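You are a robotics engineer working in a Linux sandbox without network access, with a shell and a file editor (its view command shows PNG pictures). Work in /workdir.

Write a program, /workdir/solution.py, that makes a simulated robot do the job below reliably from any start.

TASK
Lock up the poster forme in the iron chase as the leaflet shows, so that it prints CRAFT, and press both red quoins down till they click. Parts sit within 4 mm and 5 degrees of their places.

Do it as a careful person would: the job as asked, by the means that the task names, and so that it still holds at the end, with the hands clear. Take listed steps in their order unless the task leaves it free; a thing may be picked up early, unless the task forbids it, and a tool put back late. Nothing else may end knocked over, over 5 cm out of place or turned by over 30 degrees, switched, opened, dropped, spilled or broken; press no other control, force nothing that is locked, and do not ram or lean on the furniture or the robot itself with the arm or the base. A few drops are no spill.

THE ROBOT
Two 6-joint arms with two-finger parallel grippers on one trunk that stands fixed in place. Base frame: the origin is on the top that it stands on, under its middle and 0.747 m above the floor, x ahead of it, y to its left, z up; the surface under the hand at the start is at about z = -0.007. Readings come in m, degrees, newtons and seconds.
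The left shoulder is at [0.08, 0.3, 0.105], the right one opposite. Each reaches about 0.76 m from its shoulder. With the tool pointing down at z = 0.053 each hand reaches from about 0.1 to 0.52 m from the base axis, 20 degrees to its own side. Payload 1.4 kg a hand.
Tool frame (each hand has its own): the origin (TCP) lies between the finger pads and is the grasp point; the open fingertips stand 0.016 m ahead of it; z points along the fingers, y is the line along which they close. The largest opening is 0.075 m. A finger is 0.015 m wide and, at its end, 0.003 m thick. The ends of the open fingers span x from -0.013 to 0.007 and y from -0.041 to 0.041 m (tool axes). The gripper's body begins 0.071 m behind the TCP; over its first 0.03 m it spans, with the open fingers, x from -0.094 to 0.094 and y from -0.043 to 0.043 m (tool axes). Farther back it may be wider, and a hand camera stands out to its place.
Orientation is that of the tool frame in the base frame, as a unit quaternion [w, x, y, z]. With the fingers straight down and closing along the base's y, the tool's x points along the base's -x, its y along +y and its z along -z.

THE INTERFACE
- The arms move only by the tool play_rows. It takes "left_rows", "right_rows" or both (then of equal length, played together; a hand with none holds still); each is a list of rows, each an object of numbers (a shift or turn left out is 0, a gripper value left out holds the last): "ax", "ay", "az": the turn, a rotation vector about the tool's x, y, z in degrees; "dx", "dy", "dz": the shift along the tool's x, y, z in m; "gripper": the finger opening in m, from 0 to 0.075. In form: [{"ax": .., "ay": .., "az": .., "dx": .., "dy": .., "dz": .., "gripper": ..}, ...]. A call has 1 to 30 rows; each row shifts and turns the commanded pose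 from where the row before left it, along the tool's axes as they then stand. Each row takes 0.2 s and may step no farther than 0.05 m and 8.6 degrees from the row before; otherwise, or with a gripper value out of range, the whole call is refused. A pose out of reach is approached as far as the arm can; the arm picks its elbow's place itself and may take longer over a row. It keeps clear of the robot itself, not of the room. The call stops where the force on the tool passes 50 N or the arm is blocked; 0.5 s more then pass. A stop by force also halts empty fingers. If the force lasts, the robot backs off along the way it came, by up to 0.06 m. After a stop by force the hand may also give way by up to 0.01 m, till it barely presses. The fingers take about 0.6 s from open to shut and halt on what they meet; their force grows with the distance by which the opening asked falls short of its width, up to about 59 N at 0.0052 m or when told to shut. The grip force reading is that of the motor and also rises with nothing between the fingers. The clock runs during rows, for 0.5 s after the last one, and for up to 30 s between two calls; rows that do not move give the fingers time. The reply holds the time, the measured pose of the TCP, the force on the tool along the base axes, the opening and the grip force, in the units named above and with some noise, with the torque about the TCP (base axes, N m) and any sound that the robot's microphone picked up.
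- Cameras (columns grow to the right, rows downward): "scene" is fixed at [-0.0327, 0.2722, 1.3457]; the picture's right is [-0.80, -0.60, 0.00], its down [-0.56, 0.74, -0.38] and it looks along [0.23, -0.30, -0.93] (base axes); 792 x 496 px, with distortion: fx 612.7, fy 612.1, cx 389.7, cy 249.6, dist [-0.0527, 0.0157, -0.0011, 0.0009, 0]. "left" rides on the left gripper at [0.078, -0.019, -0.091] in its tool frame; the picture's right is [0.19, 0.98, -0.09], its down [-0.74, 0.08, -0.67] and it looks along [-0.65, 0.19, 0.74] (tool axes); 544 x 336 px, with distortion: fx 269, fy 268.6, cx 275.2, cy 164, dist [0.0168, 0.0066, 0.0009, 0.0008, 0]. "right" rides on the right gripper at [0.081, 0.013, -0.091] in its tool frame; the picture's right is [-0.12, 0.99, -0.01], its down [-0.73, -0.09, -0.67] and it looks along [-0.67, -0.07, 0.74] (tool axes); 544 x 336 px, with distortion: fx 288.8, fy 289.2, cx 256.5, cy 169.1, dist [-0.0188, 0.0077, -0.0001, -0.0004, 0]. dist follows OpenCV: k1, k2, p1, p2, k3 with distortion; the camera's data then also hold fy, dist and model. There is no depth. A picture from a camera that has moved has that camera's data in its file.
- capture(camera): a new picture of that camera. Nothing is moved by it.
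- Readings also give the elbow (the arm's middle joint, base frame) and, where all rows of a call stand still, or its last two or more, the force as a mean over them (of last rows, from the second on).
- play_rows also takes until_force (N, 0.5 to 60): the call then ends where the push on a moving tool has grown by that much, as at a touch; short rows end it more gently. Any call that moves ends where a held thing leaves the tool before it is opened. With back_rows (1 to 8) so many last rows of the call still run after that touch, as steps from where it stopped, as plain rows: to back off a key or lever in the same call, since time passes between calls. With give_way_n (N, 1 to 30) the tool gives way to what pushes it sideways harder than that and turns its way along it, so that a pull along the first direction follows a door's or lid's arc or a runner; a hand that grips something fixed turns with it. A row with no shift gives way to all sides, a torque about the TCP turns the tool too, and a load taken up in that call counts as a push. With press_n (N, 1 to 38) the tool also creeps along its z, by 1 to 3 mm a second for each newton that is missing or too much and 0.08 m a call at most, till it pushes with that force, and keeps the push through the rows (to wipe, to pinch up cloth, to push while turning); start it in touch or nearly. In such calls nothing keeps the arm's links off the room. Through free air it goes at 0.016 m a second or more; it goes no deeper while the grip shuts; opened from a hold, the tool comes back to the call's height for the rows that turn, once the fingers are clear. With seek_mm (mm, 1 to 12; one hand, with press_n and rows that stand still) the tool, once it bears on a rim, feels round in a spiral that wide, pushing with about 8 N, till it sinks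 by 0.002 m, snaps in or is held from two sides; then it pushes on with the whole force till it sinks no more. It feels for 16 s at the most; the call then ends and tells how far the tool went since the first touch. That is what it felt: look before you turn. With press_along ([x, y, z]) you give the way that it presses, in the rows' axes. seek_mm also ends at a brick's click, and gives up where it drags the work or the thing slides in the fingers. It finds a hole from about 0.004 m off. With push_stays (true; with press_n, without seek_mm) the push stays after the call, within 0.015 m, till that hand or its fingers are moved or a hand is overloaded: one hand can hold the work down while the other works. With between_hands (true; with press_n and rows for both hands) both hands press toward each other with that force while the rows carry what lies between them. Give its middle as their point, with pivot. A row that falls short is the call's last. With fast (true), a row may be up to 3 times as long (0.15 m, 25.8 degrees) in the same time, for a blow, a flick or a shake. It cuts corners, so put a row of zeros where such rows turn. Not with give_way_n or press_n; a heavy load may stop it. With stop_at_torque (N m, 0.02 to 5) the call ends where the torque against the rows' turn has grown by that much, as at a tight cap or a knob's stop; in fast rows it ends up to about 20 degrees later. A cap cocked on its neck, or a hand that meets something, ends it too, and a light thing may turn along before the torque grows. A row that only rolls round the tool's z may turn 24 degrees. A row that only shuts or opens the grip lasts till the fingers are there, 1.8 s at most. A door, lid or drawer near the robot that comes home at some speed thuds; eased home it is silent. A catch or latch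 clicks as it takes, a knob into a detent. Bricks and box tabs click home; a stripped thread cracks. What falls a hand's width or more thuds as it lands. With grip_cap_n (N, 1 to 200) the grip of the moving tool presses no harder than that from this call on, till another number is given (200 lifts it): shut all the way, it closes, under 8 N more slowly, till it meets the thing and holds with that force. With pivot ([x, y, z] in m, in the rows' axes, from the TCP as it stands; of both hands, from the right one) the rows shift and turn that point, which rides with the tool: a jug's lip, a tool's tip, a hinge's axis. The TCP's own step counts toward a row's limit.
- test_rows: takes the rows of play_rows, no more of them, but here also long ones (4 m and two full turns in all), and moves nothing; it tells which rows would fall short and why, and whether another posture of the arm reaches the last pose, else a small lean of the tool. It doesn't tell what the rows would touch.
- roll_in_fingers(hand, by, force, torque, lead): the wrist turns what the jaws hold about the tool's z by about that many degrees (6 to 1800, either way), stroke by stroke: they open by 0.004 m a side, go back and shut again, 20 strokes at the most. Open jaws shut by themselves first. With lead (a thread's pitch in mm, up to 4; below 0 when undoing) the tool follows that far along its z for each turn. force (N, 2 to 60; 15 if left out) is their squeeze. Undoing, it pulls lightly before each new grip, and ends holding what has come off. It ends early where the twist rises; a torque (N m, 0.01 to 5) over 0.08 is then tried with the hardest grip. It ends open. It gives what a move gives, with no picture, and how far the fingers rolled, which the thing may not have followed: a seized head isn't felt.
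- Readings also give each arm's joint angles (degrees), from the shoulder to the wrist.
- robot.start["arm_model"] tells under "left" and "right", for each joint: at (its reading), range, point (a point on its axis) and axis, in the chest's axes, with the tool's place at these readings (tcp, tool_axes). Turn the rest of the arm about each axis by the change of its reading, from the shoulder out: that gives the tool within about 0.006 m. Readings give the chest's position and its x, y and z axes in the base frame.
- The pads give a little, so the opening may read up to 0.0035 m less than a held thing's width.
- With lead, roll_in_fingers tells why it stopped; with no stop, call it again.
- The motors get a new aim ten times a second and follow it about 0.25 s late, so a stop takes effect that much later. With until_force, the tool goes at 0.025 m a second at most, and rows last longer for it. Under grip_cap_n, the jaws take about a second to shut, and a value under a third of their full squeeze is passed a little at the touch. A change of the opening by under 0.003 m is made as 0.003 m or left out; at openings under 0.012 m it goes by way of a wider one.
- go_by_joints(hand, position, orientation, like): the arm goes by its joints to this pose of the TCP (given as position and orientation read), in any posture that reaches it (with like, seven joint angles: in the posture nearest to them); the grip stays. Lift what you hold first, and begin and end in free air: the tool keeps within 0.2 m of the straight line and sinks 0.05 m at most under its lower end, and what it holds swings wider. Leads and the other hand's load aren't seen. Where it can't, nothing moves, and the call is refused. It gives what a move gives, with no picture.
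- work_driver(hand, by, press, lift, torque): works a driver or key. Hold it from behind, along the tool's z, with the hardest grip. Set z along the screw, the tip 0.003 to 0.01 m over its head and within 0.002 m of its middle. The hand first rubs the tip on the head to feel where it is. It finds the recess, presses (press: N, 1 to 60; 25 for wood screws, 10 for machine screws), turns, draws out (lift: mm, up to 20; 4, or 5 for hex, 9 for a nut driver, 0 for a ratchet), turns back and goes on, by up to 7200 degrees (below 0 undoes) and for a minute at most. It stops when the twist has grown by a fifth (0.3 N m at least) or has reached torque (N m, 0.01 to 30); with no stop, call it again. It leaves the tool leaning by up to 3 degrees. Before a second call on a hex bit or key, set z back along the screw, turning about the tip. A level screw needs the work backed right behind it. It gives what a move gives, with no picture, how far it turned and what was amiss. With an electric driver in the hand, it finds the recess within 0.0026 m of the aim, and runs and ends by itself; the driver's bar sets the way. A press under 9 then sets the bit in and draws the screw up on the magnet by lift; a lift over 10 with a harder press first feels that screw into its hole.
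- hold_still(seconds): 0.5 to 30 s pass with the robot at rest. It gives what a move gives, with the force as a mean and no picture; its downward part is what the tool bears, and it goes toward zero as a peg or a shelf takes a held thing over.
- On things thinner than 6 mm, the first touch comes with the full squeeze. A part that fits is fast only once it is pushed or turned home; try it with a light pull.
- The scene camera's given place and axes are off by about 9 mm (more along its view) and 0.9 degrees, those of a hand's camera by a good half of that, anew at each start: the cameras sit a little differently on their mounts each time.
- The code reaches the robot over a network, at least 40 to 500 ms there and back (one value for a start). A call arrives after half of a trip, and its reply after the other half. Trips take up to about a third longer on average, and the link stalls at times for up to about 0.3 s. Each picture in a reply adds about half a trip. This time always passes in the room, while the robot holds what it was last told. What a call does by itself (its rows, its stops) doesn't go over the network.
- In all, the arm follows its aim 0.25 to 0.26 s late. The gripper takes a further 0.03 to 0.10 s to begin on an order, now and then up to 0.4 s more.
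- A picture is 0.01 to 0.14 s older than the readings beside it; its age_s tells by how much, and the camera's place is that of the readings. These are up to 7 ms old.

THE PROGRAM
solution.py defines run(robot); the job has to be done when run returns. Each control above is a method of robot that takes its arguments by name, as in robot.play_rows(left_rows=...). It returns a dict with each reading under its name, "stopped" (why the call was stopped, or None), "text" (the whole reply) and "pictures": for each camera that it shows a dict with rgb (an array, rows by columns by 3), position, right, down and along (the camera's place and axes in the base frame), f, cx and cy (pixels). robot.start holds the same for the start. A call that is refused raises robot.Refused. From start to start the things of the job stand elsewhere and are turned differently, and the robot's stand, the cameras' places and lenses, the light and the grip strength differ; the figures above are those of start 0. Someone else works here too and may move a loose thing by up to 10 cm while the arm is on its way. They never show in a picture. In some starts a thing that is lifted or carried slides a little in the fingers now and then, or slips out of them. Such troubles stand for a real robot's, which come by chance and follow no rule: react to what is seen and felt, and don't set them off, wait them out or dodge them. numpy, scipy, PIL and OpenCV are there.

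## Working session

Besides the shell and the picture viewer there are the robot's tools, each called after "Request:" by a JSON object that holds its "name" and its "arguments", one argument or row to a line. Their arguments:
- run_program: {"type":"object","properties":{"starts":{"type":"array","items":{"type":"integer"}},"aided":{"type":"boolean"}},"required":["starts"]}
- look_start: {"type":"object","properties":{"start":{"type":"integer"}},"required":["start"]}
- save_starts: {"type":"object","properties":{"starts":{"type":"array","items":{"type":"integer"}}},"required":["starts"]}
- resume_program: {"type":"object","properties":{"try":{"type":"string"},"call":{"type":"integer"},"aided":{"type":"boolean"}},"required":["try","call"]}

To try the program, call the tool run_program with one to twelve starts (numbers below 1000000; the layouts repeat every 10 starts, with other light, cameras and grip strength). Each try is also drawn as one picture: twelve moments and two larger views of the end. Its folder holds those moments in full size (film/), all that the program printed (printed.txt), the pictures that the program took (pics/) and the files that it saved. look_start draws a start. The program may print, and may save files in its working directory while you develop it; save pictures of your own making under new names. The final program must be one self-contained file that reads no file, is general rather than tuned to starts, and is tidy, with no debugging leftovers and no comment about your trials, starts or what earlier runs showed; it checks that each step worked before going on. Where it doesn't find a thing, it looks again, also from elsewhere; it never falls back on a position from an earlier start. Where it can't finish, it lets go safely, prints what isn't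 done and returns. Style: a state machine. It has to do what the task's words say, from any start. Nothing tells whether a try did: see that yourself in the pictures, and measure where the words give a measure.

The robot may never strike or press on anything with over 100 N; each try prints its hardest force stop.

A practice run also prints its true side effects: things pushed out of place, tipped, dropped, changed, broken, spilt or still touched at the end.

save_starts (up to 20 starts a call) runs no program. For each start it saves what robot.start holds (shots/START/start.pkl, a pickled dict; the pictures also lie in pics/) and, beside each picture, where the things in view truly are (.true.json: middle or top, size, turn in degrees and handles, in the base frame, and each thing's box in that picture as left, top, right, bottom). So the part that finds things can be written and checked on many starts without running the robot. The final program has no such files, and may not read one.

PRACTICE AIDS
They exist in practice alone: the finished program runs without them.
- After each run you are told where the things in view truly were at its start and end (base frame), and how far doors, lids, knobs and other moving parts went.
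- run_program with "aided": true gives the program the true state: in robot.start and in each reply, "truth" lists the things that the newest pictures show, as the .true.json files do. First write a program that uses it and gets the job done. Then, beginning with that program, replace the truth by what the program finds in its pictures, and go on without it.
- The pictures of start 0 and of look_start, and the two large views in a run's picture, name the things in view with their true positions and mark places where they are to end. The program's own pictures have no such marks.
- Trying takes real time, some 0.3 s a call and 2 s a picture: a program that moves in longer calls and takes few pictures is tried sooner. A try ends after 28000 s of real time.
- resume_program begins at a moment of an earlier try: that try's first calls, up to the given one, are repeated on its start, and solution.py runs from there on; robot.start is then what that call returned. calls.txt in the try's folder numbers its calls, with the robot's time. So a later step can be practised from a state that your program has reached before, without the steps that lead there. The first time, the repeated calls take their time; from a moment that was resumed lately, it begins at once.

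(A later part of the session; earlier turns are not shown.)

```bash
cd /workdir && cat src/g_job.py | head -520
```

```text
# ------------------------------------------------------------------- the job

Place = namedtuple('Place', 'name kind u v yaw')
Loss = namedtuple('Loss', 'kind spot views')
# The forme in the leaflet's order: millimetres from the middle of the chase, v toward its head.
# Type prints mirrored, so CRAFT is set from right to left.
FORME = [Place('head strip', 'long strip', -19.1, 57.5, 0),
         *(Place('letter ' + k, k, u, 23.5, 0) for k, u in zip('TFARC', (-85.4, -56.9, -24, 12.3, 45.2))),
         Place('arrow', 'arrow', -19.1, -14.6, 0),
         Place('foot strip', 'long strip', -19.1, -35.8, 0), Place('side strip', 'short strip', 70.2, 10.9, 90),
         Place('side quoin', 'short quoin', 89.7, 10.9, 90), Place('foot quoin', 'long quoin', -19.1, -55.5, 0)]
QUOINS = FORME[-2:]
SWEEP = np.radians([[-100, -25, 92, 74, 62, 105], [-72, -5, 74, 74, 62, 105], [-45, -25, 92, 74, 62, 105],
                    [-20, -5, 74, 74, 62, 105], [5, -25, 92, 74, 62, 105], [25, -5, 74, 74, 62, 105],
                    [42, -25, 100, 74, 70, 105], [70, 0, 70, 74, 120, -105], [40, -35, 105, 74, 112, -105],
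                    [-5, -5, 76, 74, 118, -105], [-45, -35, 105, 74, 112, -105]])
State = enum.Enum('State', 'WAKE SURVEY CHOOSE SEARCH PICK RELAY RIGHT SET SNUG PRESS CHECK RECOVER UNLOAD LEAVE DONE')
# How often a state may be entered for one place of the forme.
PATIENCE = {State.SURVEY: 4, State.CHOOSE: 40, State.SEARCH: 12, State.PICK: 10, State.PRESS: 4, State.CHECK: 4, State.RECOVER: 12}


class Job:
    """The state machine. Each state is the method of its name, which returns the next state."""

    def __init__(self, robot):
        self.robot, self.world = robot, World(robot.start)
        self.planner = Planner(self.world)
        self.arms = {hand: Arm(robot, hand, self.world, self.planner) for hand in SIDE}
        self.arm = self.place = self.part = self.grasp = self.spot = self.end = self.lost = None
        self.tries, self.clicked, self.confirmed, self.fallen, self.gauged = Counter(), set(), set(), set(), set()

    def run(self):
        state = State.WAKE
        after_setback = {State.WAKE: State.SURVEY, State.SURVEY: State.SURVEY, State.UNLOAD: State.LEAVE, State.LEAVE: State.DONE}
        while state != State.DONE:
            try:
                state = getattr(self, state.name.lower())()
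            except (Setback, self.robot.Refused) as trouble:
                print(f'{state.name}: {trouble}')
                state = after_setback.get(state, State.RECOVER)
            self.tries[state, self.place] += 1
            if self.tries[state, self.place] > PATIENCE.get(state, np.inf):
                state = State.UNLOAD

    # What is where

    @property
    def chase(self):
        return self.world.all('chase')[0]

    @property
    def load(self):
        return self.arm and self.arm.load

    def seat(self, place):
        return frame(rz(place.yaw * DEG), np.array([place.u * MM, place.v * MM, FLOOR]) * self.world.scale)

    def offset(self, body, place):
        """How far a part in the chase is from a place: (shift, turn)."""
        turn = wrap(yaw_of(body.pose) - place.yaw * DEG, np.pi if place.kind in PLAIN else 2 * np.pi)
        return body.pose[:3, 3] - self.seat(place)[:3, 3], turn

    def occupant(self, place):
        for body in self.world.all(place.kind):
            if isinstance(body.parent, Body):
                away, turn = self.offset(body, place)
                if np.linalg.norm(away) < 16 * MM and abs(turn) < 15 * DEG:
                    return body
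        return None

    def slack(self, place):
        """How far the part at this place has yet to be pushed, and which way: (distance, heading)."""
        away, turn = self.offset(self.occupant(place), place)
        headings = np.radians([place.yaw, place.yaw + 180] if place in QUOINS else [180, 90])
        distance, heading = max((-away @ rz(heading)[:, 0], heading) for heading in headings)
        return max(distance, abs(turn) * 0.04), heading

    def loose_place(self):
        """The outermost place whose part is not up to its neighbours. Inner parts are given more leeway."""
        filled = list(itertools.takewhile(self.occupant, FORME))
        for place in reversed(filled):
            pushes = self.tries[State.SNUG, place]
            leeway = 1.3 + 0.15 * pushes if place in QUOINS else (1.2 if place is filled[-1] else 2.5) + 0.5 * pushes
            locked = place in self.clicked or self.clicked and place not in QUOINS
            if not locked and self.slack(place)[0] > leeway * MM and pushes < 7:
                return place
        return None

    def berth(self, seat, hold, beside, ahead):
        """The tool pose that sets a part down near its seat, with these gaps beside the fingers and across them."""
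        across = np.abs((seat @ hold)[:2, 1]).round()
        u, v = across * beside + (1 - across) * ahead
        return self.chase.pose @ (shift(z=3.5 * MM) if self.place in QUOINS else shift(u, -v)) @ seat @ hold

    # Moving and looking

    def park(self):
        if self.arm:
            self.arm.travel(self.world.tool(self.arm.hand, PARK, 0))
            self.arm = None

    def use(self, hand):
        if self.arm is not self.arms[hand]:
            self.park()
        self.arm = self.arms[hand]
        return self.arm

    def reaches(self, grasp, pose):
        around = [shift(x * MM, y * MM, -2 * MM) @ pose for x, y in oblong(7, 7)]
        return self.use(grasp.hand).way_to(shift(z=HOVER) @ pose, grasp.gape, around) is not None

    def first_in_reach(self, options, aim, ignore=()):
        rated = [option for option in self.planner.rated(options, aim, ignore) if not self.load or option.hand == self.arm.hand]
        for option in sorted(varied(rated, 2), key=lambda option: option.cost + 0.7 * (self.arms[option.hand] is not self.arm))[:14]:
            if self.reaches(option, aim(option)):
                return option
        raise Setback('neither hand reaches there')

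    def overlook(self, spot):
        """Takes a picture of the spot from well above it, each time from a new side."""
        lookout = self.first_in_reach(self.planner.lookouts(spot, 0.5 * bool(self.load)), lambda option: option.hold)
        self.use(lookout.hand).travel(lookout.hold, 0)
        self.planner.failures.append((lookout.hand, lookout.hold))
        return self.arm.look()

    def observe(self, subject, view=None):
        """Measures the part in hand, the subject and what else a picture shows well."""
        world, view = self.world, view or self.arm.look()
        world.doubt(subject, 1.5 * MM, 1.5 * MM / subject.shape.size.max())
        if self.load:
            world.doubt(self.load, 0.5 * MM, 0.01)
        matches = {body: world.measure(view, body, 12 * MM) for body in dict.fromkeys([self.load or subject, subject])}
        if not matches[subject] and subject is not self.load:
            raise self.lose(subject)
        for body in world.things:
            if body not in matches and body.kind not in SPARE_LETTERS and world.expect(view, body)[0].pose[2, 3] < 0.35:
                matches[body] = world.measure(view, body, 6 * MM * (body.parent is not None))
        return matches

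    def lose(self, body):
        self.lost = Loss(body.kind, (self.arm.pose @ body.pose if body.parent in SIDE else self.world.place_of(body))[:3, 3] * (1, 1, 0), [])
        if body.parent:
            self.fallen.add(body.kind)
        if body.kind != 'chase':
            self.world.things.remove(body)
        return Setback(f'the {body.kind} is not where it was')

    def lower_to(self, spot):
        arm, part = self.arm, self.load
        arm.travel(shift(z=HOVER) @ spot @ inv(part.pose))
        self.observe(part)
        arm.slide(shift(z=8 * MM) @ spot @ inv(part.pose), within=2 * MM)
        with contextlib.suppress(Setback):
            arm.slide(spot @ inv(part.pose), 0.004, 2 * MM)

    def let_go(self, parent):
        arm, part = self.arm, self.load
        pose = (inv(parent.pose) if parent else np.eye(4)) @ arm.pose @ part.pose
        self.world.put(part, parent, flat(pose, FLOOR * self.world.scale if parent else 0), 2 * MM, 0.03)
        arm.grip(self.grasp.width + RELEASE)
        arm.lift()

    def see_settled(self, part):
        """Checks by sight that a part that has just been moved lies flat in the chase."""
        if not self.observe(self.chase).get(part) and not self.observe(self.chase, self.overlook(self.chase.pose[:3, 3])).get(part):
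            raise self.lose(part)

    # States

    def wake(self):
        """Draws both hands back and up, and finds how their cameras sit."""
        for hand, arm in self.arms.items():
            near = frame(DOWN, SHOULDER[hand] + (0.24, 0, 0.04))
            arm.drive([np.minimum(inverse(hand, near), np.radians([180, 180, 180, 75, 180, 180])), PARK * (0, 1, 1, 1, 1, 1), SWEEP[4]])
            views = []
            for opening in (0.075, 0.05, 0.025, 0):
                arm.grip(opening)
                views.append(arm.look())
            self.world.fit_hand(views)
            arm.drive([PARK])
        return State.SURVEY

    def survey(self):
        """Sweeps both cameras over the table and the chase, a little differently each time, and maps it."""
        self.park()
        world, count = self.world, sum(n for (state, _), n in self.tries.items() if state == State.SURVEY)
        postures = SWEEP + np.radians([(7, 0, -9)[count % 3], 0, 0, 0, 0, 0])
        views = [view for arm in self.arms.values() for view in arm.sweep(postures)]
        if not follow_chase(world, views):
            raise Setback('the chase is not in sight')
        for hand, arm in self.arms.items():
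            views += arm.sweep([self.planner.vantage(hand, self.chase.pose[:3, 3], 0.48 * (-1) ** count)])
        if not map_table(world, views):
            raise Setback('only one hand has found the chase')
        self.planner.set_obstacles(carve(world, views))
        return State.CHOOSE

    def choose(self):
        """Goes through the leaflet and takes up the first thing that is not done."""
        if self.load:
            return self.plan_delivery()
        for state, self.place in [(State.SNUG, self.loose_place()),
                                  (State.PICK, next((place for place in FORME if not self.occupant(place)), None)),
                                  (State.PRESS, next((place for place in QUOINS if place not in self.clicked), None))]:
            if self.place:
                return self.plan_fetch() if state == State.PICK else state
        return State.CHECK

    def routes(self, part, start, firsts, direct=True):
        """Ways to bring a part to its place, if need be by way of a spot on the table: (grasp, part, spot, end)."""
        planner, routes, aims = self.planner, [], []
        if part.topples:
            return self.rightings(part, start, firsts)
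        for turn in (0, np.pi)[:1 + (part.kind in PLAIN)]:
            def aim(grasp, seat=self.seat(self.place) @ frame(rz(turn))):
                return shift(z=2 * MM) @ self.berth(seat, grasp.hold, 8 * MM, 3 * MM)
            routes += [(grasp, part, None, aim(grasp)) for grasp in varied(planner.rated(firsts, aim, [part])) if direct]
            aims.append(aim)
        if min((route[0].cost for route in routes), default=np.inf) > min((g.cost for g in firsts), default=np.inf) + 4:
            seconds = varied([grasp for aim in aims for grasp in planner.rated(planner.grasps(part), aim, [part])])
            relays = planner.relays(part, start, varied(firsts), seconds, self.chase.pose) if seconds else ()
            routes += [(grasp._replace(cost=grasp.cost + 2), part, spot, spot @ grasp.hold) for grasp, spot in relays]
        return sorted(routes, key=lambda route: route[0].cost)

    def rightings(self, part, start, firsts):
        """Routes that tip a toppled part back over or, failing that, lay it down for a better grasp."""
        planner, stance, routes = self.planner, self.planner.tipped(part), []
        leans = [(grasp, np.pi - tilt_of(stance @ grasp.hold)) for grasp in firsts]
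        able = [grasp._replace(cost=grasp.cost + (lean / (20 * DEG)) ** 2) for grasp, lean in leans if lean < 59 * DEG]
        seconds = varied([grasp._replace(hand=hand) for hand in SIDE for grasp in planner.grasps(part)], 1)
        for grasps, pose, extra in [(able, stance, 0), (firsts, np.eye(4), 25)]:
            relays = planner.relays(part, start, varied(grasps), seconds, self.chase.pose, pose)
            routes += [(grasp._replace(cost=grasp.cost + extra), part, spot, spot @ grasp.hold) for grasp, spot in relays]
        return sorted(routes, key=lambda route: route[0].cost)

    def needs_gauging(self, part):
        """A strip looks the same on its side, so after a fall only its width between the fingers tells."""
        return 'strip' in part.kind and part.kind in self.fallen and part not in self.gauged

    def delivery(self):
        return State.SET if self.spot is None else State.RIGHT if tilt_of(self.spot) > DEG else State.RELAY

    def plan_fetch(self):
        """Chooses a part for the place, first of all one that lies astray in the chase, and a route for it."""
        world, taken, routes = self.world, [self.occupant(place) for place in FORME], []
        parts = [body for body in world.all(self.place.kind) if body not in taken]
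        if not parts:
            return State.SURVEY
        for part in [body for body in parts if not gap_to(world, self.chase, world.place_of(body)[:3, 3])] or parts:
            start = world.place_of(part)
            grasps = [g._replace(cost=g.cost + 20 * (self.needs_gauging(part) and not is_square(g))) for g in self.planner.grasps(part)]
            routes += self.routes(part, start, self.planner.rated(grasps, lambda g: start @ g.approach, [part], True))
        for self.grasp, self.part, self.spot, self.end in sorted(routes, key=lambda route: route[0].cost)[:25]:
            if self.reaches(self.grasp, world.place_of(self.part) @ self.grasp.approach) and self.reaches(self.grasp, self.end):
                return State.PICK
        raise Setback(f'no way to fetch the {self.place.name}')

    def plan_delivery(self):
        """Finds a way on for the part in hand. If it would not go in twice, it is laid down to be taken anew."""
        held = self.grasp._replace(hold=inv(self.load.pose), cost=0)
        for self.grasp, self.part, self.spot, self.end in self.routes(self.load, self.arm.pose, [held], self.tries[State.SET, self.place] < 3):
            if self.reaches(self.grasp, self.end):
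                return self.delivery()
            self.planner.failures.append((self.arm.hand, self.end))
        raise Setback(f'no way on with the {self.place.name}')

    def search(self):
        """Looks for a lost thing from three sides round where it was, and then all over the table."""
        world, (kind, spot, views) = self.world, self.lost
        self.lost = self.lost if len(views) < 2 else None
        view, count = self.overlook(spot), len(world.all(kind))
        views.append(view)
        world.doubt(self.chase, 2 * MM, 0.01)
        found = world.measure(view, self.chase, 10 * MM) or follow_chase(world, [view])
        if kind != 'chase':
            for body in world.lying():
                if body.kind not in SPARE_LETTERS and body is not self.chase:
                    world.measure(view, body, 10 * MM)
            if kind not in self.fallen:
                discover(world, [view])
            fall = len(views) > 1 and len(world.all(kind)) == count and find_fallen(world, views, kind, spot)
            if fall:
                add_fallen(world, kind, fall)
            found = len(world.all(kind)) > count
        if found:
            self.lost = None
            return State.CHOOSE
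        return State.SEARCH if self.lost else State.CHOOSE if self.load else State.SURVEY

    def pick(self):
        """Closes in on the part, looking twice, grips it and lifts it."""
        world, part, grasp, arm = self.world, self.part, self.grasp, self.use(self.grasp.hand)
        arm.travel(shift(z=HOVER) @ world.place_of(part) @ grasp.approach, grasp.gape)
        view = arm.look()
        self.observe(part, view)
        if not reads_true(world, view, part):
            raise self.lose(part)
        arm.slide(shift(z=20 * MM) @ world.place_of(part) @ grasp.approach, within=3 * MM)
        self.observe(part)
        arm.slide(world.place_of(part) @ grasp.approach, 0.006, 1.5 * MM)
        pose = inv(arm.pose) @ world.place_of(part)
        arm.grip(0)
        if not -4.5 * MM < arm.opening - grasp.width < 2.5 * MM:
            arm.grip(grasp.gape)
            raise Setback(f'the fingers did not close on the {part.kind}')
        world.put(part, arm.hand, squared(pose, part.shape.size[2] * world.scale), 1.5 * MM, 0.01)
        self.tries[State.SET, self.place] = self.tries[State.SNUG, self.place] = 0
        arm.lift()
        if self.needs_gauging(part) and is_square(grasp):
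            self.gauged.add(part)
            if arm.opening < grasp.width - 1.25 * MM:
                part.topples = 1
                return State.CHOOSE
        return self.delivery()

    def relay(self):
        """Lays the part on a free spot, from where it can be taken in another way."""
        self.lower_to(self.spot)
        self.let_go(None)
        self.observe(self.part)
        return State.CHOOSE

    def right(self):
        """Stands a toppled part on its edge, and draws the hand away to the side to which it is to fall."""
        arm, axis = self.arm, self.spot[:3, self.part.shape.long_axis]
        away = np.cross(axis, (0, 0, 1))
        self.lower_to(self.spot)
        self.lose(self.part)
        arm.grip(self.grasp.width + RELEASE)
        arm.slide(shift(*away * np.sign(away @ self.spot[:3, 2]) * 15 * MM) @ arm.pose, 0.004)
        arm.lift()
        return State.SEARCH

    def set(self):
        """Lowers the part into the chase with room all round, and slides it up to its neighbours."""
        arm, part, seat, heard = self.arm, self.part, self.seat(self.place), self.arm.clicks
        if (self.end @ part.pose)[:3, 0] @ (self.chase.pose @ seat)[:3, 0] < 0:
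            seat = seat @ frame(rz(np.pi))

        def aim(height, beside=11 * MM, ahead=5 * MM):
            return shift(z=height) @ self.berth(seat, inv(part.pose), beside, ahead)

        above = 17 * MM if self.place in QUOINS else TYPE_HIGH
        arm.travel(aim(HOVER))
        self.observe(self.chase)
        arm.slide(aim(above), within=2 * MM)
        if not self.observe(self.chase)[part]:
            self.world.doubt(part, 6 * MM, 0.2)
            raise Setback(f'the {part.kind} has shifted in the fingers')
        arm.slide(aim(above - 2 * MM), within=1 * MM)
        arm.slide(aim(2 * MM), 0.005, 2 * MM)
        if self.place not in QUOINS:
            self.observe(self.chase)
            arm.slide(aim(0.5 * MM, 7.5 * MM, 0), 0.003, 1 * MM)
        self.let_go(self.chase)
        if self.place in QUOINS:
            part.pose = shift(z=1 * MM) @ part.pose
            self.clicked.update([self.place] * (arm.clicks > heard))
        self.see_settled(part)
        return State.CHOOSE

    def snug(self):
        """Pushes the part up to its place with shut fingers, low down where there is room for them."""
        world, part, heading = self.world, self.occupant(self.place), frame(rz(self.slack(self.place)[1]))
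        length, _, height = np.abs(inv(heading) @ self.seat(self.place))[:3, :3] @ part.shape.size * world.scale
        now, due = (apply(inv(heading), pose[:3, 3]) for pose in (part.pose, self.seat(self.place)))
        options, beyond = [], 1.5 * MM * (self.place not in QUOINS)
        for behind, level, cost in [(4.5 * MM, 6 * MM, 0), (2 * MM, 8 * MM, 0), (4.5 * MM, (height + 12 * MM) / 2 - MM, 3)]:
            start, end = (heading @ shift(x - length / 2, now[1], due[2] + level) for x in (now[0] - behind, due[0] + beyond))
            options += self.planner.pokes(start, end, height - level + 2 * MM, cost)
        poke = self.first_in_reach(options, lambda option: self.chase.pose @ option.approach)
        if poke.cost > 25:
            raise Setback(f'no room to push the {self.place.name}')
        arm = self.use(poke.hand)
        arm.travel(shift(z=30 * MM) @ self.chase.pose @ poke.approach, 0)
        self.observe(self.chase)
        if self.slack(self.place)[0] < 1.2 * MM:
            return State.CHOOSE
        arm.slide(shift(z=20 * MM) @ self.chase.pose @ poke.approach, within=1.5 * MM)
        arm.slide(self.chase.pose @ poke.approach, 0.005, 1.5 * MM)
        for body in world.on(self.chase):
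            world.doubt(body, 0.7 * MM, 0.01)
        world.put(part, self.chase, heading @ shift(due[0] - now[0]) @ inv(heading) @ part.pose, 2 * MM, 0.04)
        arm.slide(self.chase.pose @ poke.hold, 0.003, 1.5 * MM)
        arm.slide(shift(*(self.chase.pose @ heading)[:3, :3] @ (-4 * MM, 0, 2 * MM)) @ arm.pose)
        arm.lift()
        self.see_settled(part)
        return State.CHOOSE

    def press(self):
        """Stands both fingertips on a quoin and presses it down, harder and harder, until it clicks."""
        quoin = self.occupant(self.place)

        def top(height):
            return self.chase.pose @ flat(quoin.pose, (FLOOR + quoin.shape.size[2]) * self.world.scale + height)

        across = frame(rz(np.pi / 2))
        options = [poke._replace(width=9 * MM, gape=9 * MM) for poke in self.planner.pokes(across, across, 0)]
        poke = self.first_in_reach(options, lambda option: top(5 * MM) @ option.hold)
        arm = self.use(poke.hand)
        arm.travel(top(30 * MM) @ poke.hold, poke.gape)
        self.observe(self.chase)
        if self.loose_place():
            return State.CHOOSE
        heard = arm.clicks
        arm.slide(top(6 * MM) @ poke.hold, 0.005, 1 * MM)
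        arm.slide(top(-2 * MM) @ poke.hold, 0.003)
        if arm.clicks > heard or arm.bear_down((10, 18, 26, 32, 38, 38)):
            self.clicked.add(self.place)
        self.world.put(quoin, self.chase, flat(quoin.pose, FLOOR * self.world.scale), 1.5 * MM, 0.02)
        arm.lift()
        if self.place not in self.clicked:
            self.tries[State.SNUG, self.place] = 0
            self.see_settled(quoin)
            raise Setback(f'the {self.place.name} did not click')
        return State.CHOOSE

    def check(self):
        """Looks at the forme from above, until every part has been seen in its place."""
        matches = self.observe(self.chase, self.overlook(self.chase.pose[:3, 3]))
        for place in FORME:
            part = self.occupant(place)
            if matches.get(part):
                away, turn = self.offset(part, place)
                self.confirmed.update([place] * bool(np.linalg.norm(away) < 4 * MM and abs(turn) < 5 * DEG))
        return State.LEAVE if len(self.confirmed) == len(FORME) else State.CHECK

    def recover(self):
        """Brings the hand clear after a setback, and notes not to do it the same way again."""
        arm = self.arm
        if arm:
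            if not self.lost:
                self.planner.failures.append((arm.hand, arm.goal))
            if arm.load and arm.opening < self.grasp.width - 5 * MM:
                raise self.lose(arm.load)
            if arm.pose[2, 3] < 0.06:
                arm.lift()
        return State.SEARCH if self.lost else State.CHOOSE

    def unload(self):
        """Sets down what is still in hand, where the job can't be finished."""
        if self.load:
            self.arm.touch_down()
            self.let_go(None)
        return State.LEAVE

    def leave(self):
        undone = [f'the {place.name} is not ' + ('checked' if self.occupant(place) else 'set') for place in FORME if place not in self.confirmed]
        undone += [f'the {place.name} has not clicked' for place in QUOINS if place not in self.clicked]
        print('Not done: ' + ', '.join(undone) if undone else 'The forme is locked up.')
        self.park()
        return State.DONE


def squared(pose, height):
    """The pose in tool axes that a part takes when the pads close on it: centred, and turned to face them."""
    pose = pose @ frame(rz(wrap(np.arctan2(pose[1, 1], pose[1, 0]), np.pi / 2)))
    return shift(y=-apply(pose, (0, 0, height - 5 * MM))[1]) @ pose


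def is_square(grasp):
    return abs(grasp.hold[2, 1]) < 0.1


def varied(grasps, count=3):
    """The best few grasps for each hand and each way round."""
    groups = {}
    for grasp in sorted(grasps, key=lambda g: g.cost):
        groups.setdefault((grasp.hand, *grasp.hold[:3, 1].round()), []).append(grasp)
    return [grasp for group in groups.values() for grasp in group[:count]]


def run(robot):
    Job(robot).run()
```

```bash
cd /workdir && cat src/d_world.py
```

```text
# --------------------------------------------------------------- world model

class Body:
    """A frame with an uncertain pose on its parent: the table (None), a hand or another body."""

    def __init__(self, kind, slot):
        self.kind, self.slot, self.topples = kind, slot, 0
        self.parent, self.pose = None, np.eye(4)

    @property
    def shape(self):
        return shape_of(self.kind, self.topples)


View = namedtuple('View', 'hand joints sway opening picture')
JOINT_ERRORS = np.array([[.06] * 6, [.002, .002, .002, .01, .01, .01], [.003] * 6, [.003] * 6, [.002] * 6])


def looseness(body, place, turn):
    """The covariance of a body that slides and turns on what carries it: a top, or the finger pads."""
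    normal = body.pose[1 if body.parent in SIDE else 2, :3]
    spread = np.zeros((6, 6))
    spread[:3, :3] = turn ** 2 * np.outer(normal, normal)
    spread[3:, 3:] = place ** 2 * (np.eye(3) - np.outer(normal, normal))
    return spread


class World:
    """A Kalman filter over the arms' errors, the scale of the job and the poses of its things.

    A joint's true angle is its reading plus an offset, a sag under load, play toward the
    load, play against the last motion, and a drift that fades as the arm moves on.
    """

    def __init__(self, start):
        self.scale, self.P = 1.0, np.array([[0.04 ** 2]])
        self.frames, self.things, self.gains = [], [], {hand: np.ones(3) for hand in SIDE}
        self.errors, self.error_slot, self.base, self.mount, self.given_mount, self.posture = {}, {}, {}, {}, {}, {}
        for hand in SIDE:
            self.errors[hand], self.error_slot[hand] = np.zeros(JOINT_ERRORS.shape), self.extend(JOINT_ERRORS.size)
            self.given_mount[hand] = inv(tool_reading(start, hand)) @ camera_reading(start['pictures'][hand])
            self.base[hand] = self.add('base', None, shift(*SHOULDER[hand]))
            self.mount[hand] = self.add('mount', hand, self.given_mount[hand])
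            self.forget(self.mount[hand].slot, [.007, .007, .007, .004, .004, .008])
            self.posture[hand] = joint_reading(start, hand)
        self.loosen()

    def extend(self, count):
        self.P = np.pad(self.P, (0, count))
        return slice(len(self.P) - count, len(self.P))

    def forget(self, slot, sigmas):
        self.P[slot] = self.P[:, slot] = 0
        self.P[slot, slot] = np.diag(np.square(sigmas))

    def add(self, kind, parent, pose):
        body = Body(kind, self.extend(6))
        self.frames.append(body)
        if body.shape:
            self.things.append(body)
        self.put(body, parent, pose, 0.05, 0.2)
        return body

    def put(self, body, parent, pose, place, turn):
        body.parent, body.pose = parent, pose
        self.forget(body.slot, np.repeat([.01, 0.7 * MM] if parent in SIDE else [.002, 0.2 * MM], 3))
        self.doubt(body, place, turn)

    def doubt(self, body, place, turn):
        self.P[body.slot, body.slot] += looseness(body, place, turn)

    def loosen(self):
        """Keeps the estimates but drops their certainty, so that the pictures can be weighed afresh."""
        self.forget(slice(0, 1), [0.04])
        for hand in SIDE:
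            self.forget(self.error_slot[hand], JOINT_ERRORS.ravel())
            self.forget(self.base[hand].slot, [.02, .02, .001, .015, .015, .015])
        for body in self.on(None):
            self.put(body, None, flat(body.pose), 0.03, 0.1)

    def pin(self, body):
        """Ties the table's frame to where the body lies now, so that the map does not drift."""
        lever = self.P[:, body.slot][:, 2:5]
        self.P -= lever @ np.linalg.solve(lever[body.slot][2:5] + 1e-8 * np.eye(3), lever.T)

    def all(self, kind):
        return [body for body in self.things if body.kind == kind]

    def on(self, parent):
        return [body for body in self.things if body.parent == parent]

    def lying(self):
        return [body for body in self.things if body.parent not in SIDE]

    def joint_causes(self, hand, q, sway):
        torque = gravity_torque(hand, q)
        return np.stack(np.broadcast_arrays(1, torque, np.tanh(torque / 0.05), sway, 1), -2)

    def joint_error(self, hand, q, sway):
        return (self.errors[hand] * self.joint_causes(hand, q, sway)).sum(-2)

    def stand(self, hand):
        return self.base[hand].pose @ shift(*-SHOULDER[hand])

    def tool(self, hand, q, sway):
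        return self.stand(hand) @ forward(hand, q + self.joint_error(hand, q, sway))

    def linearised(self, body, view):
        """The pose of a body (or of the view's hand) over the table, and its derivative by the state."""
        J = np.zeros((6, len(self.P)))
        if body is None:
            return np.eye(4), J
        if body == view.hand:
            causes = self.joint_causes(body, view.joints, view.sway)
            L = self.stand(body) @ links(body, view.joints + (self.errors[body] * causes).sum(0))
            axes = joint_axes(body, L)
            twists = np.c_[axes, np.cross(L[:6, :3, 3], axes)].T
            J[:, self.error_slot[body]] = np.hstack([twists * cause for cause in causes])
            J[:, self.base[body].slot] = adjoint(self.base[body].pose)
            return L[-1], J
        T, J = self.linearised(body.parent, view)
        J[:, body.slot] += adjoint(T @ body.pose)
        return T @ body.pose, J

    def camera(self, view):
        return self.tool(view.hand, view.joints, view.sway) @ self.mount[view.hand].pose

    def place_of(self, body):
        return body.pose if body.parent is None else body.parent.pose @ body.pose

    def expect(self, view, body):
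        """The body (or the hand) as the view should show it, and the derivative of that pose."""
        (camera, by_camera), (pose, by_pose) = (self.linearised(b, view) for b in (self.mount[view.hand], body))
        relative, J = inv(camera) @ pose, adjoint(inv(pose)) @ (by_pose - by_camera)
        if body == view.hand:
            return Item(gripper(round(view.opening / MM, 1)), relative, 1), J
        J[3:, 0] = -relative[:3, :3].T @ relative[:3, 3] / self.scale
        return Item(body.shape, relative, self.scale), J

    def scenery(self, view, but=None):
        camera, held = inv(self.camera(view)), inv(self.mount[view.hand].pose)
        items = [Item(b.shape, held @ b.pose if b.parent == view.hand else camera @ self.place_of(b), self.scale)
                 for b in self.things if b is not but and b.parent != OTHER[view.hand]]
        return [item for item in items if apply(item.pose, item.shape.corners)[:, 2].max() > NEAREST]

    def attend(self, view):
        """Makes this the view in hand: the drift fades, and the fingers are masked."""
        keep = 0.97 * np.exp(-np.abs(view.joints - self.posture[view.hand]).max() / (25 * DEG))
        self.posture[view.hand] = view.joints
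        drift = slice(self.error_slot[view.hand].stop - 6, self.error_slot[view.hand].stop)
        self.errors[view.hand][-1] *= keep
        self.P[drift] *= keep
        self.P[:, drift] *= keep
        self.P[drift, drift] += np.diag(JOINT_ERRORS[-1] ** 2) * (1 - keep ** 2)
        view.picture.clear = view.picture.valid & ~grow(covered(view.picture, [self.expect(view, view.hand)[0]]), 5)

    def fuse(self, view, body, match, limit=np.inf):
        """Takes a match in, unless it surprises by more than the limit."""
        item, J = self.expect(view, body)
        lever = self.P @ J.T
        spread = J @ lever
        blend = np.linalg.inv(np.eye(6) + match.information @ spread)
        expected = frame(item.pose[:3, :3], item.pose[:3, 3] * match.scale / item.scale)
        pull = -blend @ (match.information @ step_of(inv(match.pose) @ expected) + match.gradient)
        if pull @ spread @ pull > limit:
            return False
        change = lever @ pull
        self.P -= lever @ blend @ match.information @ lever.T
        self.P = (self.P + self.P.T) / 2
        self.scale += change[0]
        for hand in SIDE:
            self.errors[hand] += change[self.error_slot[hand]].reshape(-1, 6)
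        for other in self.frames:
            other.pose = other.pose @ motion(change[other.slot])
        return True

    def in_sight(self, view, body):
        item = self.expect(view, body)[0]
        return view.picture.lookup(view.picture.clear, apply(item.pose, item.shape.points[::5] * item.scale)).mean()

    def measure(self, view, body, slack=0.0):
        """Looks for the body where it is expected, or up to about `slack` from there: the match or None."""
        if self.in_sight(view, body) < 0.2:
            return None
        for loose in sorted({0.0, slack / 2}):
            item, J = self.expect(view, body)
            turn = min(2 * loose / body.shape.size.max(), 0.15)
            spread = 2 * J @ self.P @ J.T + looseness(body, 0.5 * MM + loose, 0.005 + turn)
            match = locate(view.picture, item, self.scenery(view, body), spread)
            if convincing(match):
                self.doubt(body, loose, turn)
                if self.fuse(view, body, match, 30):
                    return match
        return None

    def fit_hand(self, views):
        """Finds where the camera sits on the hand, and its white balance, from the grey fingers."""
        greys = []
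        for view in views:
            view.picture.clear = view.picture.valid
            item, J = self.expect(view, view.hand)
            match = locate(view.picture, item, [], J @ self.P @ J.T + np.diag([0] * 3 + [MM ** 2] * 3))
            if match and match.support > 0.5:
                self.fuse(view, view.hand, match)
            greys.append(view.picture.rgb[shrink(covered(view.picture, [item]), 10)].mean(0))
        grey = np.mean(greys, 0)
        self.gains[views[0].hand] = grey.mean() / grey


def flat(pose, z=0.0):
    """The pose laid flat at that height."""
    return frame(rz(yaw_of(pose)), (*pose[:2, 3], z))


def covered(picture, items):
    if not items:
        return np.zeros_like(picture.valid)
    return Sketch(picture, items, picture.whole, 1).labels > 0


def convincing(match, support=0.65):
    return match is not None and match.count > 20 and match.support > support and match.misfit < 0.4 * match.support ** 2


def merit(match):
    return match.support - 2 * match.residue if match else -np.inf


# ------------------------------------------------------------ finding things

Blob = namedtuple('Blob', 'uv spot length width whole')
Fall = namedtuple('Fall', 'score topples pose matches')


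def on_plane(camera, picture, uv, z):
    rays = picture.rays(uv) @ camera[:3, :3].T
    return camera[:3, 3] + rays * (z - camera[2, 3]) / np.minimum(rays[..., 2:], -1e-3)


def blobs(camera, picture, mask):
    """The patches of a mask that could be parts lying within reach."""
    found, inner = [], shrink(picture.clear, 2)
    for contour in cv2.findContours(mask.astype('u1'), cv2.RETR_EXTERNAL, cv2.CHAIN_APPROX_NONE)[0]:
        uv = contour[:, 0]
        middle, sides, _ = cv2.minAreaRect(on_plane(camera, picture, uv, 0.015)[:, :2].astype('f4'))
        spot = np.array([*middle, 0.015])
        near = min(np.linalg.norm(spot[:2] - shoulder[:2]) for shoulder in SHOULDER.values()) < 0.63
        steep = np.linalg.norm(spot - camera[:3, 3]) < 1.9 * camera[2, 3]
        if near and steep and spot[0] > -0.08 and 0.025 < max(sides) < 0.3 and 0.008 < min(sides) < 0.13:
            found.append(Blob(picture.project(apply(inv(camera), spot)), spot, max(sides), min(sides),
                              inner[uv[:, 1], uv[:, 0]].all()))
    return found


def free_spread(pose, tilt, turn, across, along):
    """A covariance that is wider along the line of sight."""
    sight = unit(pose[:3, :3].T @ pose[:3, 3])
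    spread = np.diag(np.square([tilt, tilt, turn, across, across, across]))
    spread[3:, 3:] += np.outer(sight, sight) * along ** 2
    return spread


def find_chase(world, views):
    """Finds the chase by the red mark on its rim, or near where it was: (view, match) or None."""
    guesses, mark = [], shift(*np.multiply(MARKS[0][1], -MM * world.scale))
    for view in views:
        camera, picture = world.camera(view), view.picture
        picture.clear = picture.clear & ~grow(covered(picture, [world.expect(view, b)[0] for b in world.on(view.hand)]), 8)
        seeds = [([frame(rz(a * DEG), blob.spot) @ mark for a in range(0, 360, 8)], 8)
                 for blob in blobs(camera, picture, (picture.cues[..., 1] > 0.5) & picture.clear)
                 if blob.length < 0.07 and blob.width < 0.025]
        seeds += [([known.pose @ frame(rz(a * DEG)) for a in range(-30, 31, 6)], int(0.1 * picture.f / camera[2, 3]))
                  for known in world.all('chase') if world.in_sight(view, known) > 0.6]
        for poses, margin in seeds:
            results = rank(picture, [Item(SHAPES['chase'], inv(camera) @ pose, world.scale) for pose in poses], margin)
            _, share, pose = max(results, key=lambda result: result[0])
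            guesses.append((share, view, Item(SHAPES['chase'], pose, world.scale)))
    matches = []
    for _, view, item in sorted(guesses, key=lambda guess: -guess[0])[:8]:
        inside = [Item(b.shape, item.pose @ b.pose, world.scale) for b in world.things if isinstance(b.parent, Body)]
        spread = free_spread(item.pose, .05, .05, .004, .02)
        match = locate(view.picture, item, inside, spread)
        match = match and refine(view.picture, item._replace(pose=match.pose), inside, spread)
        if convincing(match, 0.78) and match.count > 100:
            matches.append((view, match))
    return max(matches, key=lambda m: m[1].support ** 4 * m[1].count, default=None)


def follow_chase(world, views):
    """Puts the chase where the views show it: the view that shows it best, or None."""
    view, match = find_chase(world, views) or (None, None)
    if match:
        world.attend(view)
        pose = flat(world.camera(view) @ match.pose)
        chase = next(iter(world.all('chase')), None) or world.add('chase', None, pose)
        if not world.fuse(view, chase, match, 30):
            world.put(chase, None, pose, 0.05, 0.2)
            world.fuse(view, chase, match)
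    return view


def turns_of(kind):
    return np.radians(range(0, 180 if kind in PLAIN else 360, 15 if SHAPES[kind].size.max() < 0.06 else 4))


def identify(world, view, blob):
    """The part that explains a blob best: (kind, match) or None."""
    camera, picture = world.camera(view), view.picture
    hue = sample(blur(picture.cues, 6), blob.uv[None])[0]
    kinds = [kind for kind, shape in SHAPES.items() if kind != 'chase' and ('quoin' in kind) == (hue[1] > hue[0])
             and shape.size.max() < 1.15 * blob.length + 0.015]
    margin = int((0.012 + blob.width / 4) * picture.f / np.linalg.norm(blob.spot - camera[:3, 3]))
    guesses = []
    for kind in kinds:
        turned = [Item(SHAPES[kind], inv(camera) @ frame(rz(a), (*blob.spot[:2], 0)), world.scale) for a in turns_of(kind)]
        results = rank(picture, turned, margin, world.scenery(view))
        first = int(np.argmax([result[0] for result in results]))
        for k in {first, first if kind in PLAIN else (first + len(turned) // 2) % len(turned)}:
            guesses.append((*results[k], kind))
    guesses.sort(key=lambda guess: -guess[0])
    matches = []
    for gain, share, pose, kind in guesses[:5]:
        if share > 0.15 and gain > 0.5 * guesses[0][0]:
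            item, spread = Item(SHAPES[kind], pose, world.scale), free_spread(pose, .02, .08, .002, 0.04 * pose[2, 3])
            match = locate(picture, item, world.scenery(view), spread)
            match = match and refine(picture, item._replace(pose=match.pose), world.scenery(view), spread, ((3, 2),))
            if convincing(match, 0.85) and match.residue < 0.52 and match.weakest > 0.55:
                shown = picture.lookup(picture.clear, apply(match.pose, item.shape.points * item.scale)).mean()
                matches += [(kind, match)] * bool(shown > (0.95 if kind in PLAIN else 0.8))
    return max(matches, key=lambda m: merit(m[1]), default=None)


def unexplained(world, view):
    """The wooden or red patches of a view that no known thing accounts for."""
    picture, camera = view.picture, world.camera(view)
    warm = (picture.cues[..., :2].sum(2) > 0.4) & picture.clear & ~grow(covered(picture, world.scenery(view)), 4)
    radius = int(0.006 * picture.f / camera[2, 3]) + 1
    return blobs(camera, picture, shrink(grow(warm, radius), radius))


def discover(world, views):
    """Adds the parts that the views show and the world lacks, each from the view that shows it best."""
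    def remoteness(entry):
        sight = world.camera(entry[0])[:3, 3] - entry[1].spot
        return sight @ sight / sight[2] * (1 if entry[1].whole else 1.6)

    def vacant(spot):
        return all(gap_to(world, body, spot) > 0.008 for body in world.on(None))

    for view, blob in sorted(((v, b) for v in views for b in unexplained(world, v)), key=remoteness):
        if not vacant(blob.spot):
            continue
        world.attend(view)
        kind, match = identify(world, view, blob) or (None, None)
        if match:
            camera = world.camera(view)
            pose = camera @ match.pose
            pose[:3, 3] = on_plane(camera, view.picture, view.picture.project(match.pose[:3, 3]), 0)
            if vacant(pose[:3, 3]):
                body = world.add(kind, None, flat(pose))
                if kind not in SPARE_LETTERS and not world.fuse(view, body, match, 40):
                    world.things.remove(body)


def ribbing(picture, item, topples):
    """Whether a quoin shows its ribs on the face that has them after so many topples: 1, -1, or 0 if unseen."""
    length, width, height = item.shape.size * item.scale
    normal, x = rx(topples * np.pi / 2)[:, 2], np.arange(6 * MM - length / 2, length / 2 - 6 * MM, RIB_PITCH / 10)
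    points = apply(item.pose, np.outer(x, (1, 0, 0)) + (normal + (0, 0, 1)) * (0, width / 2, height / 2))
    uv = picture.project(points)
    seen = picture.lookup(picture.clear, points) & (unit(points) @ item.pose[:3, :3] @ normal < -0.3)
    seen &= np.linalg.norm(np.gradient(uv, axis=0), axis=1) > 0.36
    if seen.sum() < 50:
        return 0
    light = np.log(sample(picture.tones, uv)[:, 0].clip(0) + 5)
    ripple = (light - ndimage.gaussian_filter1d(light, 6))[seen]
    waves = np.exp(2j * np.pi * np.outer(np.linspace(0.96, 1.04, 9), x[seen] / (RIB_PITCH * item.scale)))
    return 1 if np.abs(waves @ ripple).max() / seen.sum() > 0.45 * ripple.std() + 0.002 else -1


def rib_score(picture, item, topples):
    """Positive if a quoin's ribs speak for that many topples, negative if they speak against it."""
    signs = [ribbing(picture, item, k) for k in range(4)]
    return signs[topples] or -max(signs)


def reads_true(world, view, body):
    """Whether a part is what it is taken for, and not another letter, the other way round or on another face."""
    item, others = world.expect(view, body)[0], world.scenery(view, body)
    if body.kind in PLAIN or body.topples:
        return 'quoin' not in body.kind or rib_score(view.picture, item, body.topples) >= 0
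    spread = free_spread(item.pose, .01, .03, .001, .005)
    kinds = LETTERS if body.kind in LETTERS else [body.kind]
    merits = {(kind, turn): merit(refine(view.picture, Item(SHAPES[kind], item.pose @ frame(rz(turn)), item.scale), others, spread))
              for kind in kinds for turn in (0, np.pi)}
    return merits[body.kind, 0] > max(merits.values()) - 0.03


def at_rest(world, shape, pose):
    """The pose in which a part would lie there, on the known things under it."""
    sole = np.array(list(itertools.product(np.linspace(-1, 1, 15), np.linspace(-1, 1, 7), [0])))
    sole, heights = sole * (shape.size * world.scale / 2 - 1.5 * MM), np.zeros(len(sole))
    for body in world.lying():
        local = apply(inv(flat(world.place_of(body))) @ flat(pose), sole)[:, :2] / world.scale
        for low, high in body.shape.boxes:
            over = ((local > low[:2]) & (local < high[:2])).all(1)
            heights = np.maximum(heights, over * (world.place_of(body)[2, 3] + high[2] * world.scale))
    a, b, c = linprog([0, 0, 1], -np.c_[sole[:, :2], np.ones(len(sole))], -heights, bounds=(-0.6, 0.6)).x
    return flat(pose, c) @ motion([np.arctan(b), -np.arctan(a), 0, 0, 0, 0])


def guess_fallen(world, view, kind, topples, spot):
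    """The likeliest poses of a part that has come to rest near the spot."""
    camera, picture, shape = world.camera(view), view.picture, shape_of(kind, topples)
    turned = [Item(shape, inv(camera) @ frame(rz(a), (*spot[:2], 0.005)), world.scale) for a in turns_of(kind)]
    guesses = rank(picture, turned, int(0.08 * picture.f / camera[2, 3]), world.scenery(view))
    top = shift(z=shape.size[2] * world.scale)
    for _, _, pose in sorted(guesses, key=lambda guess: -guess[0])[:3]:
        rest, uv = camera @ pose, picture.project((pose @ top)[:3, 3])
        for _ in range(2):
            rest = at_rest(world, shape, rest)
            rest[:3, 3] += on_plane(camera, picture, uv, (rest @ top)[2, 3]) - (rest @ top)[:3, 3]
        yield rest


def fit_fallen(world, views, kind, topples, pose):
    """Fits a part that may lie aslant to the views in turn."""
    shape, spread = shape_of(kind, topples), np.diag(np.square([.12, .12, .1, .004, .004, .004]))
    for fit in (locate, refine):
        matches = []
        for view in views:
            camera, spread = world.camera(view), spread + np.diag(np.repeat([.01, MM], 3) ** 2)
            match = fit(view.picture, Item(shape, inv(camera) @ pose, world.scale), world.scenery(view), spread)
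            if match:
                pose, spread = camera @ match.pose, inv(inv(spread) + match.information)
                matches.append((view, match))
    if len(matches) < 2:
        return Fall(-np.inf, topples, pose, matches)
    float_above = np.abs(apply(pose - at_rest(world, shape, pose), shape.corners)[:, 2]).mean()
    ribs = sum(rib_score(view.picture, Item(shape, match.pose, world.scale), topples) for view, match in matches if 'quoin' in kind)
    score = np.mean([merit(match) for _, match in matches]) + 0.3 * np.sign(ribs) - 20 * np.clip(float_above, 0.002, 0.015)
    return Fall(score, topples, pose, matches)


def find_fallen(world, views, kind, spot):
    """Looks for a part round the spot, on any of its faces and on top of anything: the best fit, or None."""
    fall = max((fit_fallen(world, order, kind, topples, pose) for order in (views[::-1], views)[:4 - len(views)]
                for topples in range(1 if 'strip' in kind else 4)
                for pose in guess_fallen(world, order[0], kind, topples, spot)), key=lambda fall: fall.score)
    sure = [match for _, match in fall.matches if convincing(match, 0.75) and match.residue < 0.55]
    return fall if len(sure) > 1 else None


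def add_fallen(world, kind, fall):
    body, chase = world.add(kind, None, fall.pose), world.all('chase')[0]
    body.topples = fall.topples
    world.forget(body.slot, [.1, .1, .1, .005, .005, .005])
    parent = None if gap_to(world, chase, fall.pose[:3, 3]) else chase
    floor = FLOOR * world.scale if parent else 0
    if np.abs(apply(fall.pose - flat(fall.pose, floor), body.shape.corners)[:, 2]).max() < 5 * MM:
        world.put(body, parent, flat(inv(chase.pose) @ fall.pose if parent else fall.pose, floor), 0.005, 0.1)
    for view, match in fall.matches:
        world.fuse(view, body, match, 40)


def gap_to(world, body, points):
    """How far points lie from a body's outline, seen from above."""
    local = apply(inv(flat(world.place_of(body))), points)[..., :2]
    return np.linalg.norm(np.maximum(np.abs(local) - body.shape.size[:2] * world.scale / 2, 0), axis=-1)


def map_table(world, views):
    """Calibrates both arms on the things in the views, and finds those things."""
    world.things = [body for body in world.things if body.parent or body.kind == 'chase']
    for view in views:
        world.attend(view)
    firsts = {hand: follow_chase(world, [view for view in views if view.hand == hand]) for hand in SIDE}
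    if not all(firsts.values()):
        return False
    views = sorted(views, key=lambda view: (view.hand, np.abs(view.joints - firsts[view.hand].joints).sum()))
    recount(world, views)
    discover(world, views)
    sightings = recount(world, views)
    world.loosen()
    for view, matches in zip(views, sightings):
        world.attend(view)
        for body in world.things:
            if matches.get(body):
                world.fuse(view, body, matches[body], 30)
    world.pin(world.all('chase')[0])
    return True


def recount(world, views):
    """Measures every thing in every view, and strikes those that the views don't bear out."""
    votes, sightings = {body: 0 for body in world.things if body.kind not in SPARE_LETTERS}, []
    for view in views:
        world.attend(view)
        sightings.append({body: world.measure(view, body) for body in votes
                          if world.in_sight(view, body) > (0.2 if body.kind == 'chase' else 0.7)})
        for body, match in sightings[-1].items():
            votes[body] += (1 if match else -0.7) / np.linalg.norm(world.camera(view)[:3, 3] - body.pose[:3, 3]) ** 3
    world.things = [body for body in world.things if votes.get(body, 1) > 0 or body.kind == 'chase']
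    return sightings


# ----------------------------------------------------------------- obstacles

CELL = 0.005
GRID = np.stack(np.meshgrid(np.arange(-0.25, 0.85, CELL), np.arange(-0.95, 0.95, CELL), [0.0], indexing='ij'), -1)[:, :, 0]
TALLEST = 0.3


def cell_of(points):
    index = np.rint((points[..., :2] - GRID[0, 0, :2]) / CELL).astype(int)
    return index[..., 0].clip(0, GRID.shape[0] - 1), index[..., 1].clip(0, GRID.shape[1] - 1)


def bare_table(world, view):
    """The pixels that show the table top itself: large, smooth and of its hue."""
    picture = view.picture
    pixels = np.dstack(np.meshgrid(np.arange(picture.width), np.arange(picture.height)))
    x, y, _ = np.moveaxis(on_plane(world.camera(view), picture, pixels, 0), -1, 0)
    hues = blur(picture.hues, 1.2)
    slope = np.hypot(*np.gradient(hues[..., 2]))
    smooth = picture.clear & (slope < 0.012 + 1.5 * np.median(slope)) & ~covered(picture, world.scenery(view))
    sure = smooth & (x > 0.12) & (x < 0.45) & (np.abs(y) < 0.68)
    if sure.sum() < 2000:
        return np.zeros_like(sure)
    tint = blur(hues, 1.5) - np.median(hues[sure], 0)
    alike = smooth & (np.hypot(tint[..., 0], tint[..., 1]) < 0.04) & (np.abs(tint[..., 2] + 0.1) < 0.45)
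    _, labels, stats, _ = cv2.connectedComponentsWithStats(shrink(alike, 2).astype('u1'))
    large = stats[:, cv2.CC_STAT_AREA] > 6000
    good = large | (np.bincount(labels[sure], minlength=len(large)) > 0.3 * stats[:, cv2.CC_STAT_AREA])
    return grow(good[labels] & (labels > 0), 5)


def carve(world, views):
    """How high unknown things may stand on each cell, given the sight lines that reach the table."""
    heights = np.full(GRID.shape[:2], TALLEST)
    for view in views:
        world.attend(view)
        known = covered(view.picture, world.scenery(view))
        free = (bare_table(world, view) | grow(known, 7)) & view.picture.clear
        for z in np.arange(0, TALLEST, 0.015):
            open_cells = heights > z
            passed = view.picture.lookup(free, apply(inv(world.camera(view)), GRID[open_cells] + (0, 0, z)))
            heights[open_cells] = np.where(passed, z, heights[open_cells])
    return ndimage.grey_opening(heights, size=3)
```

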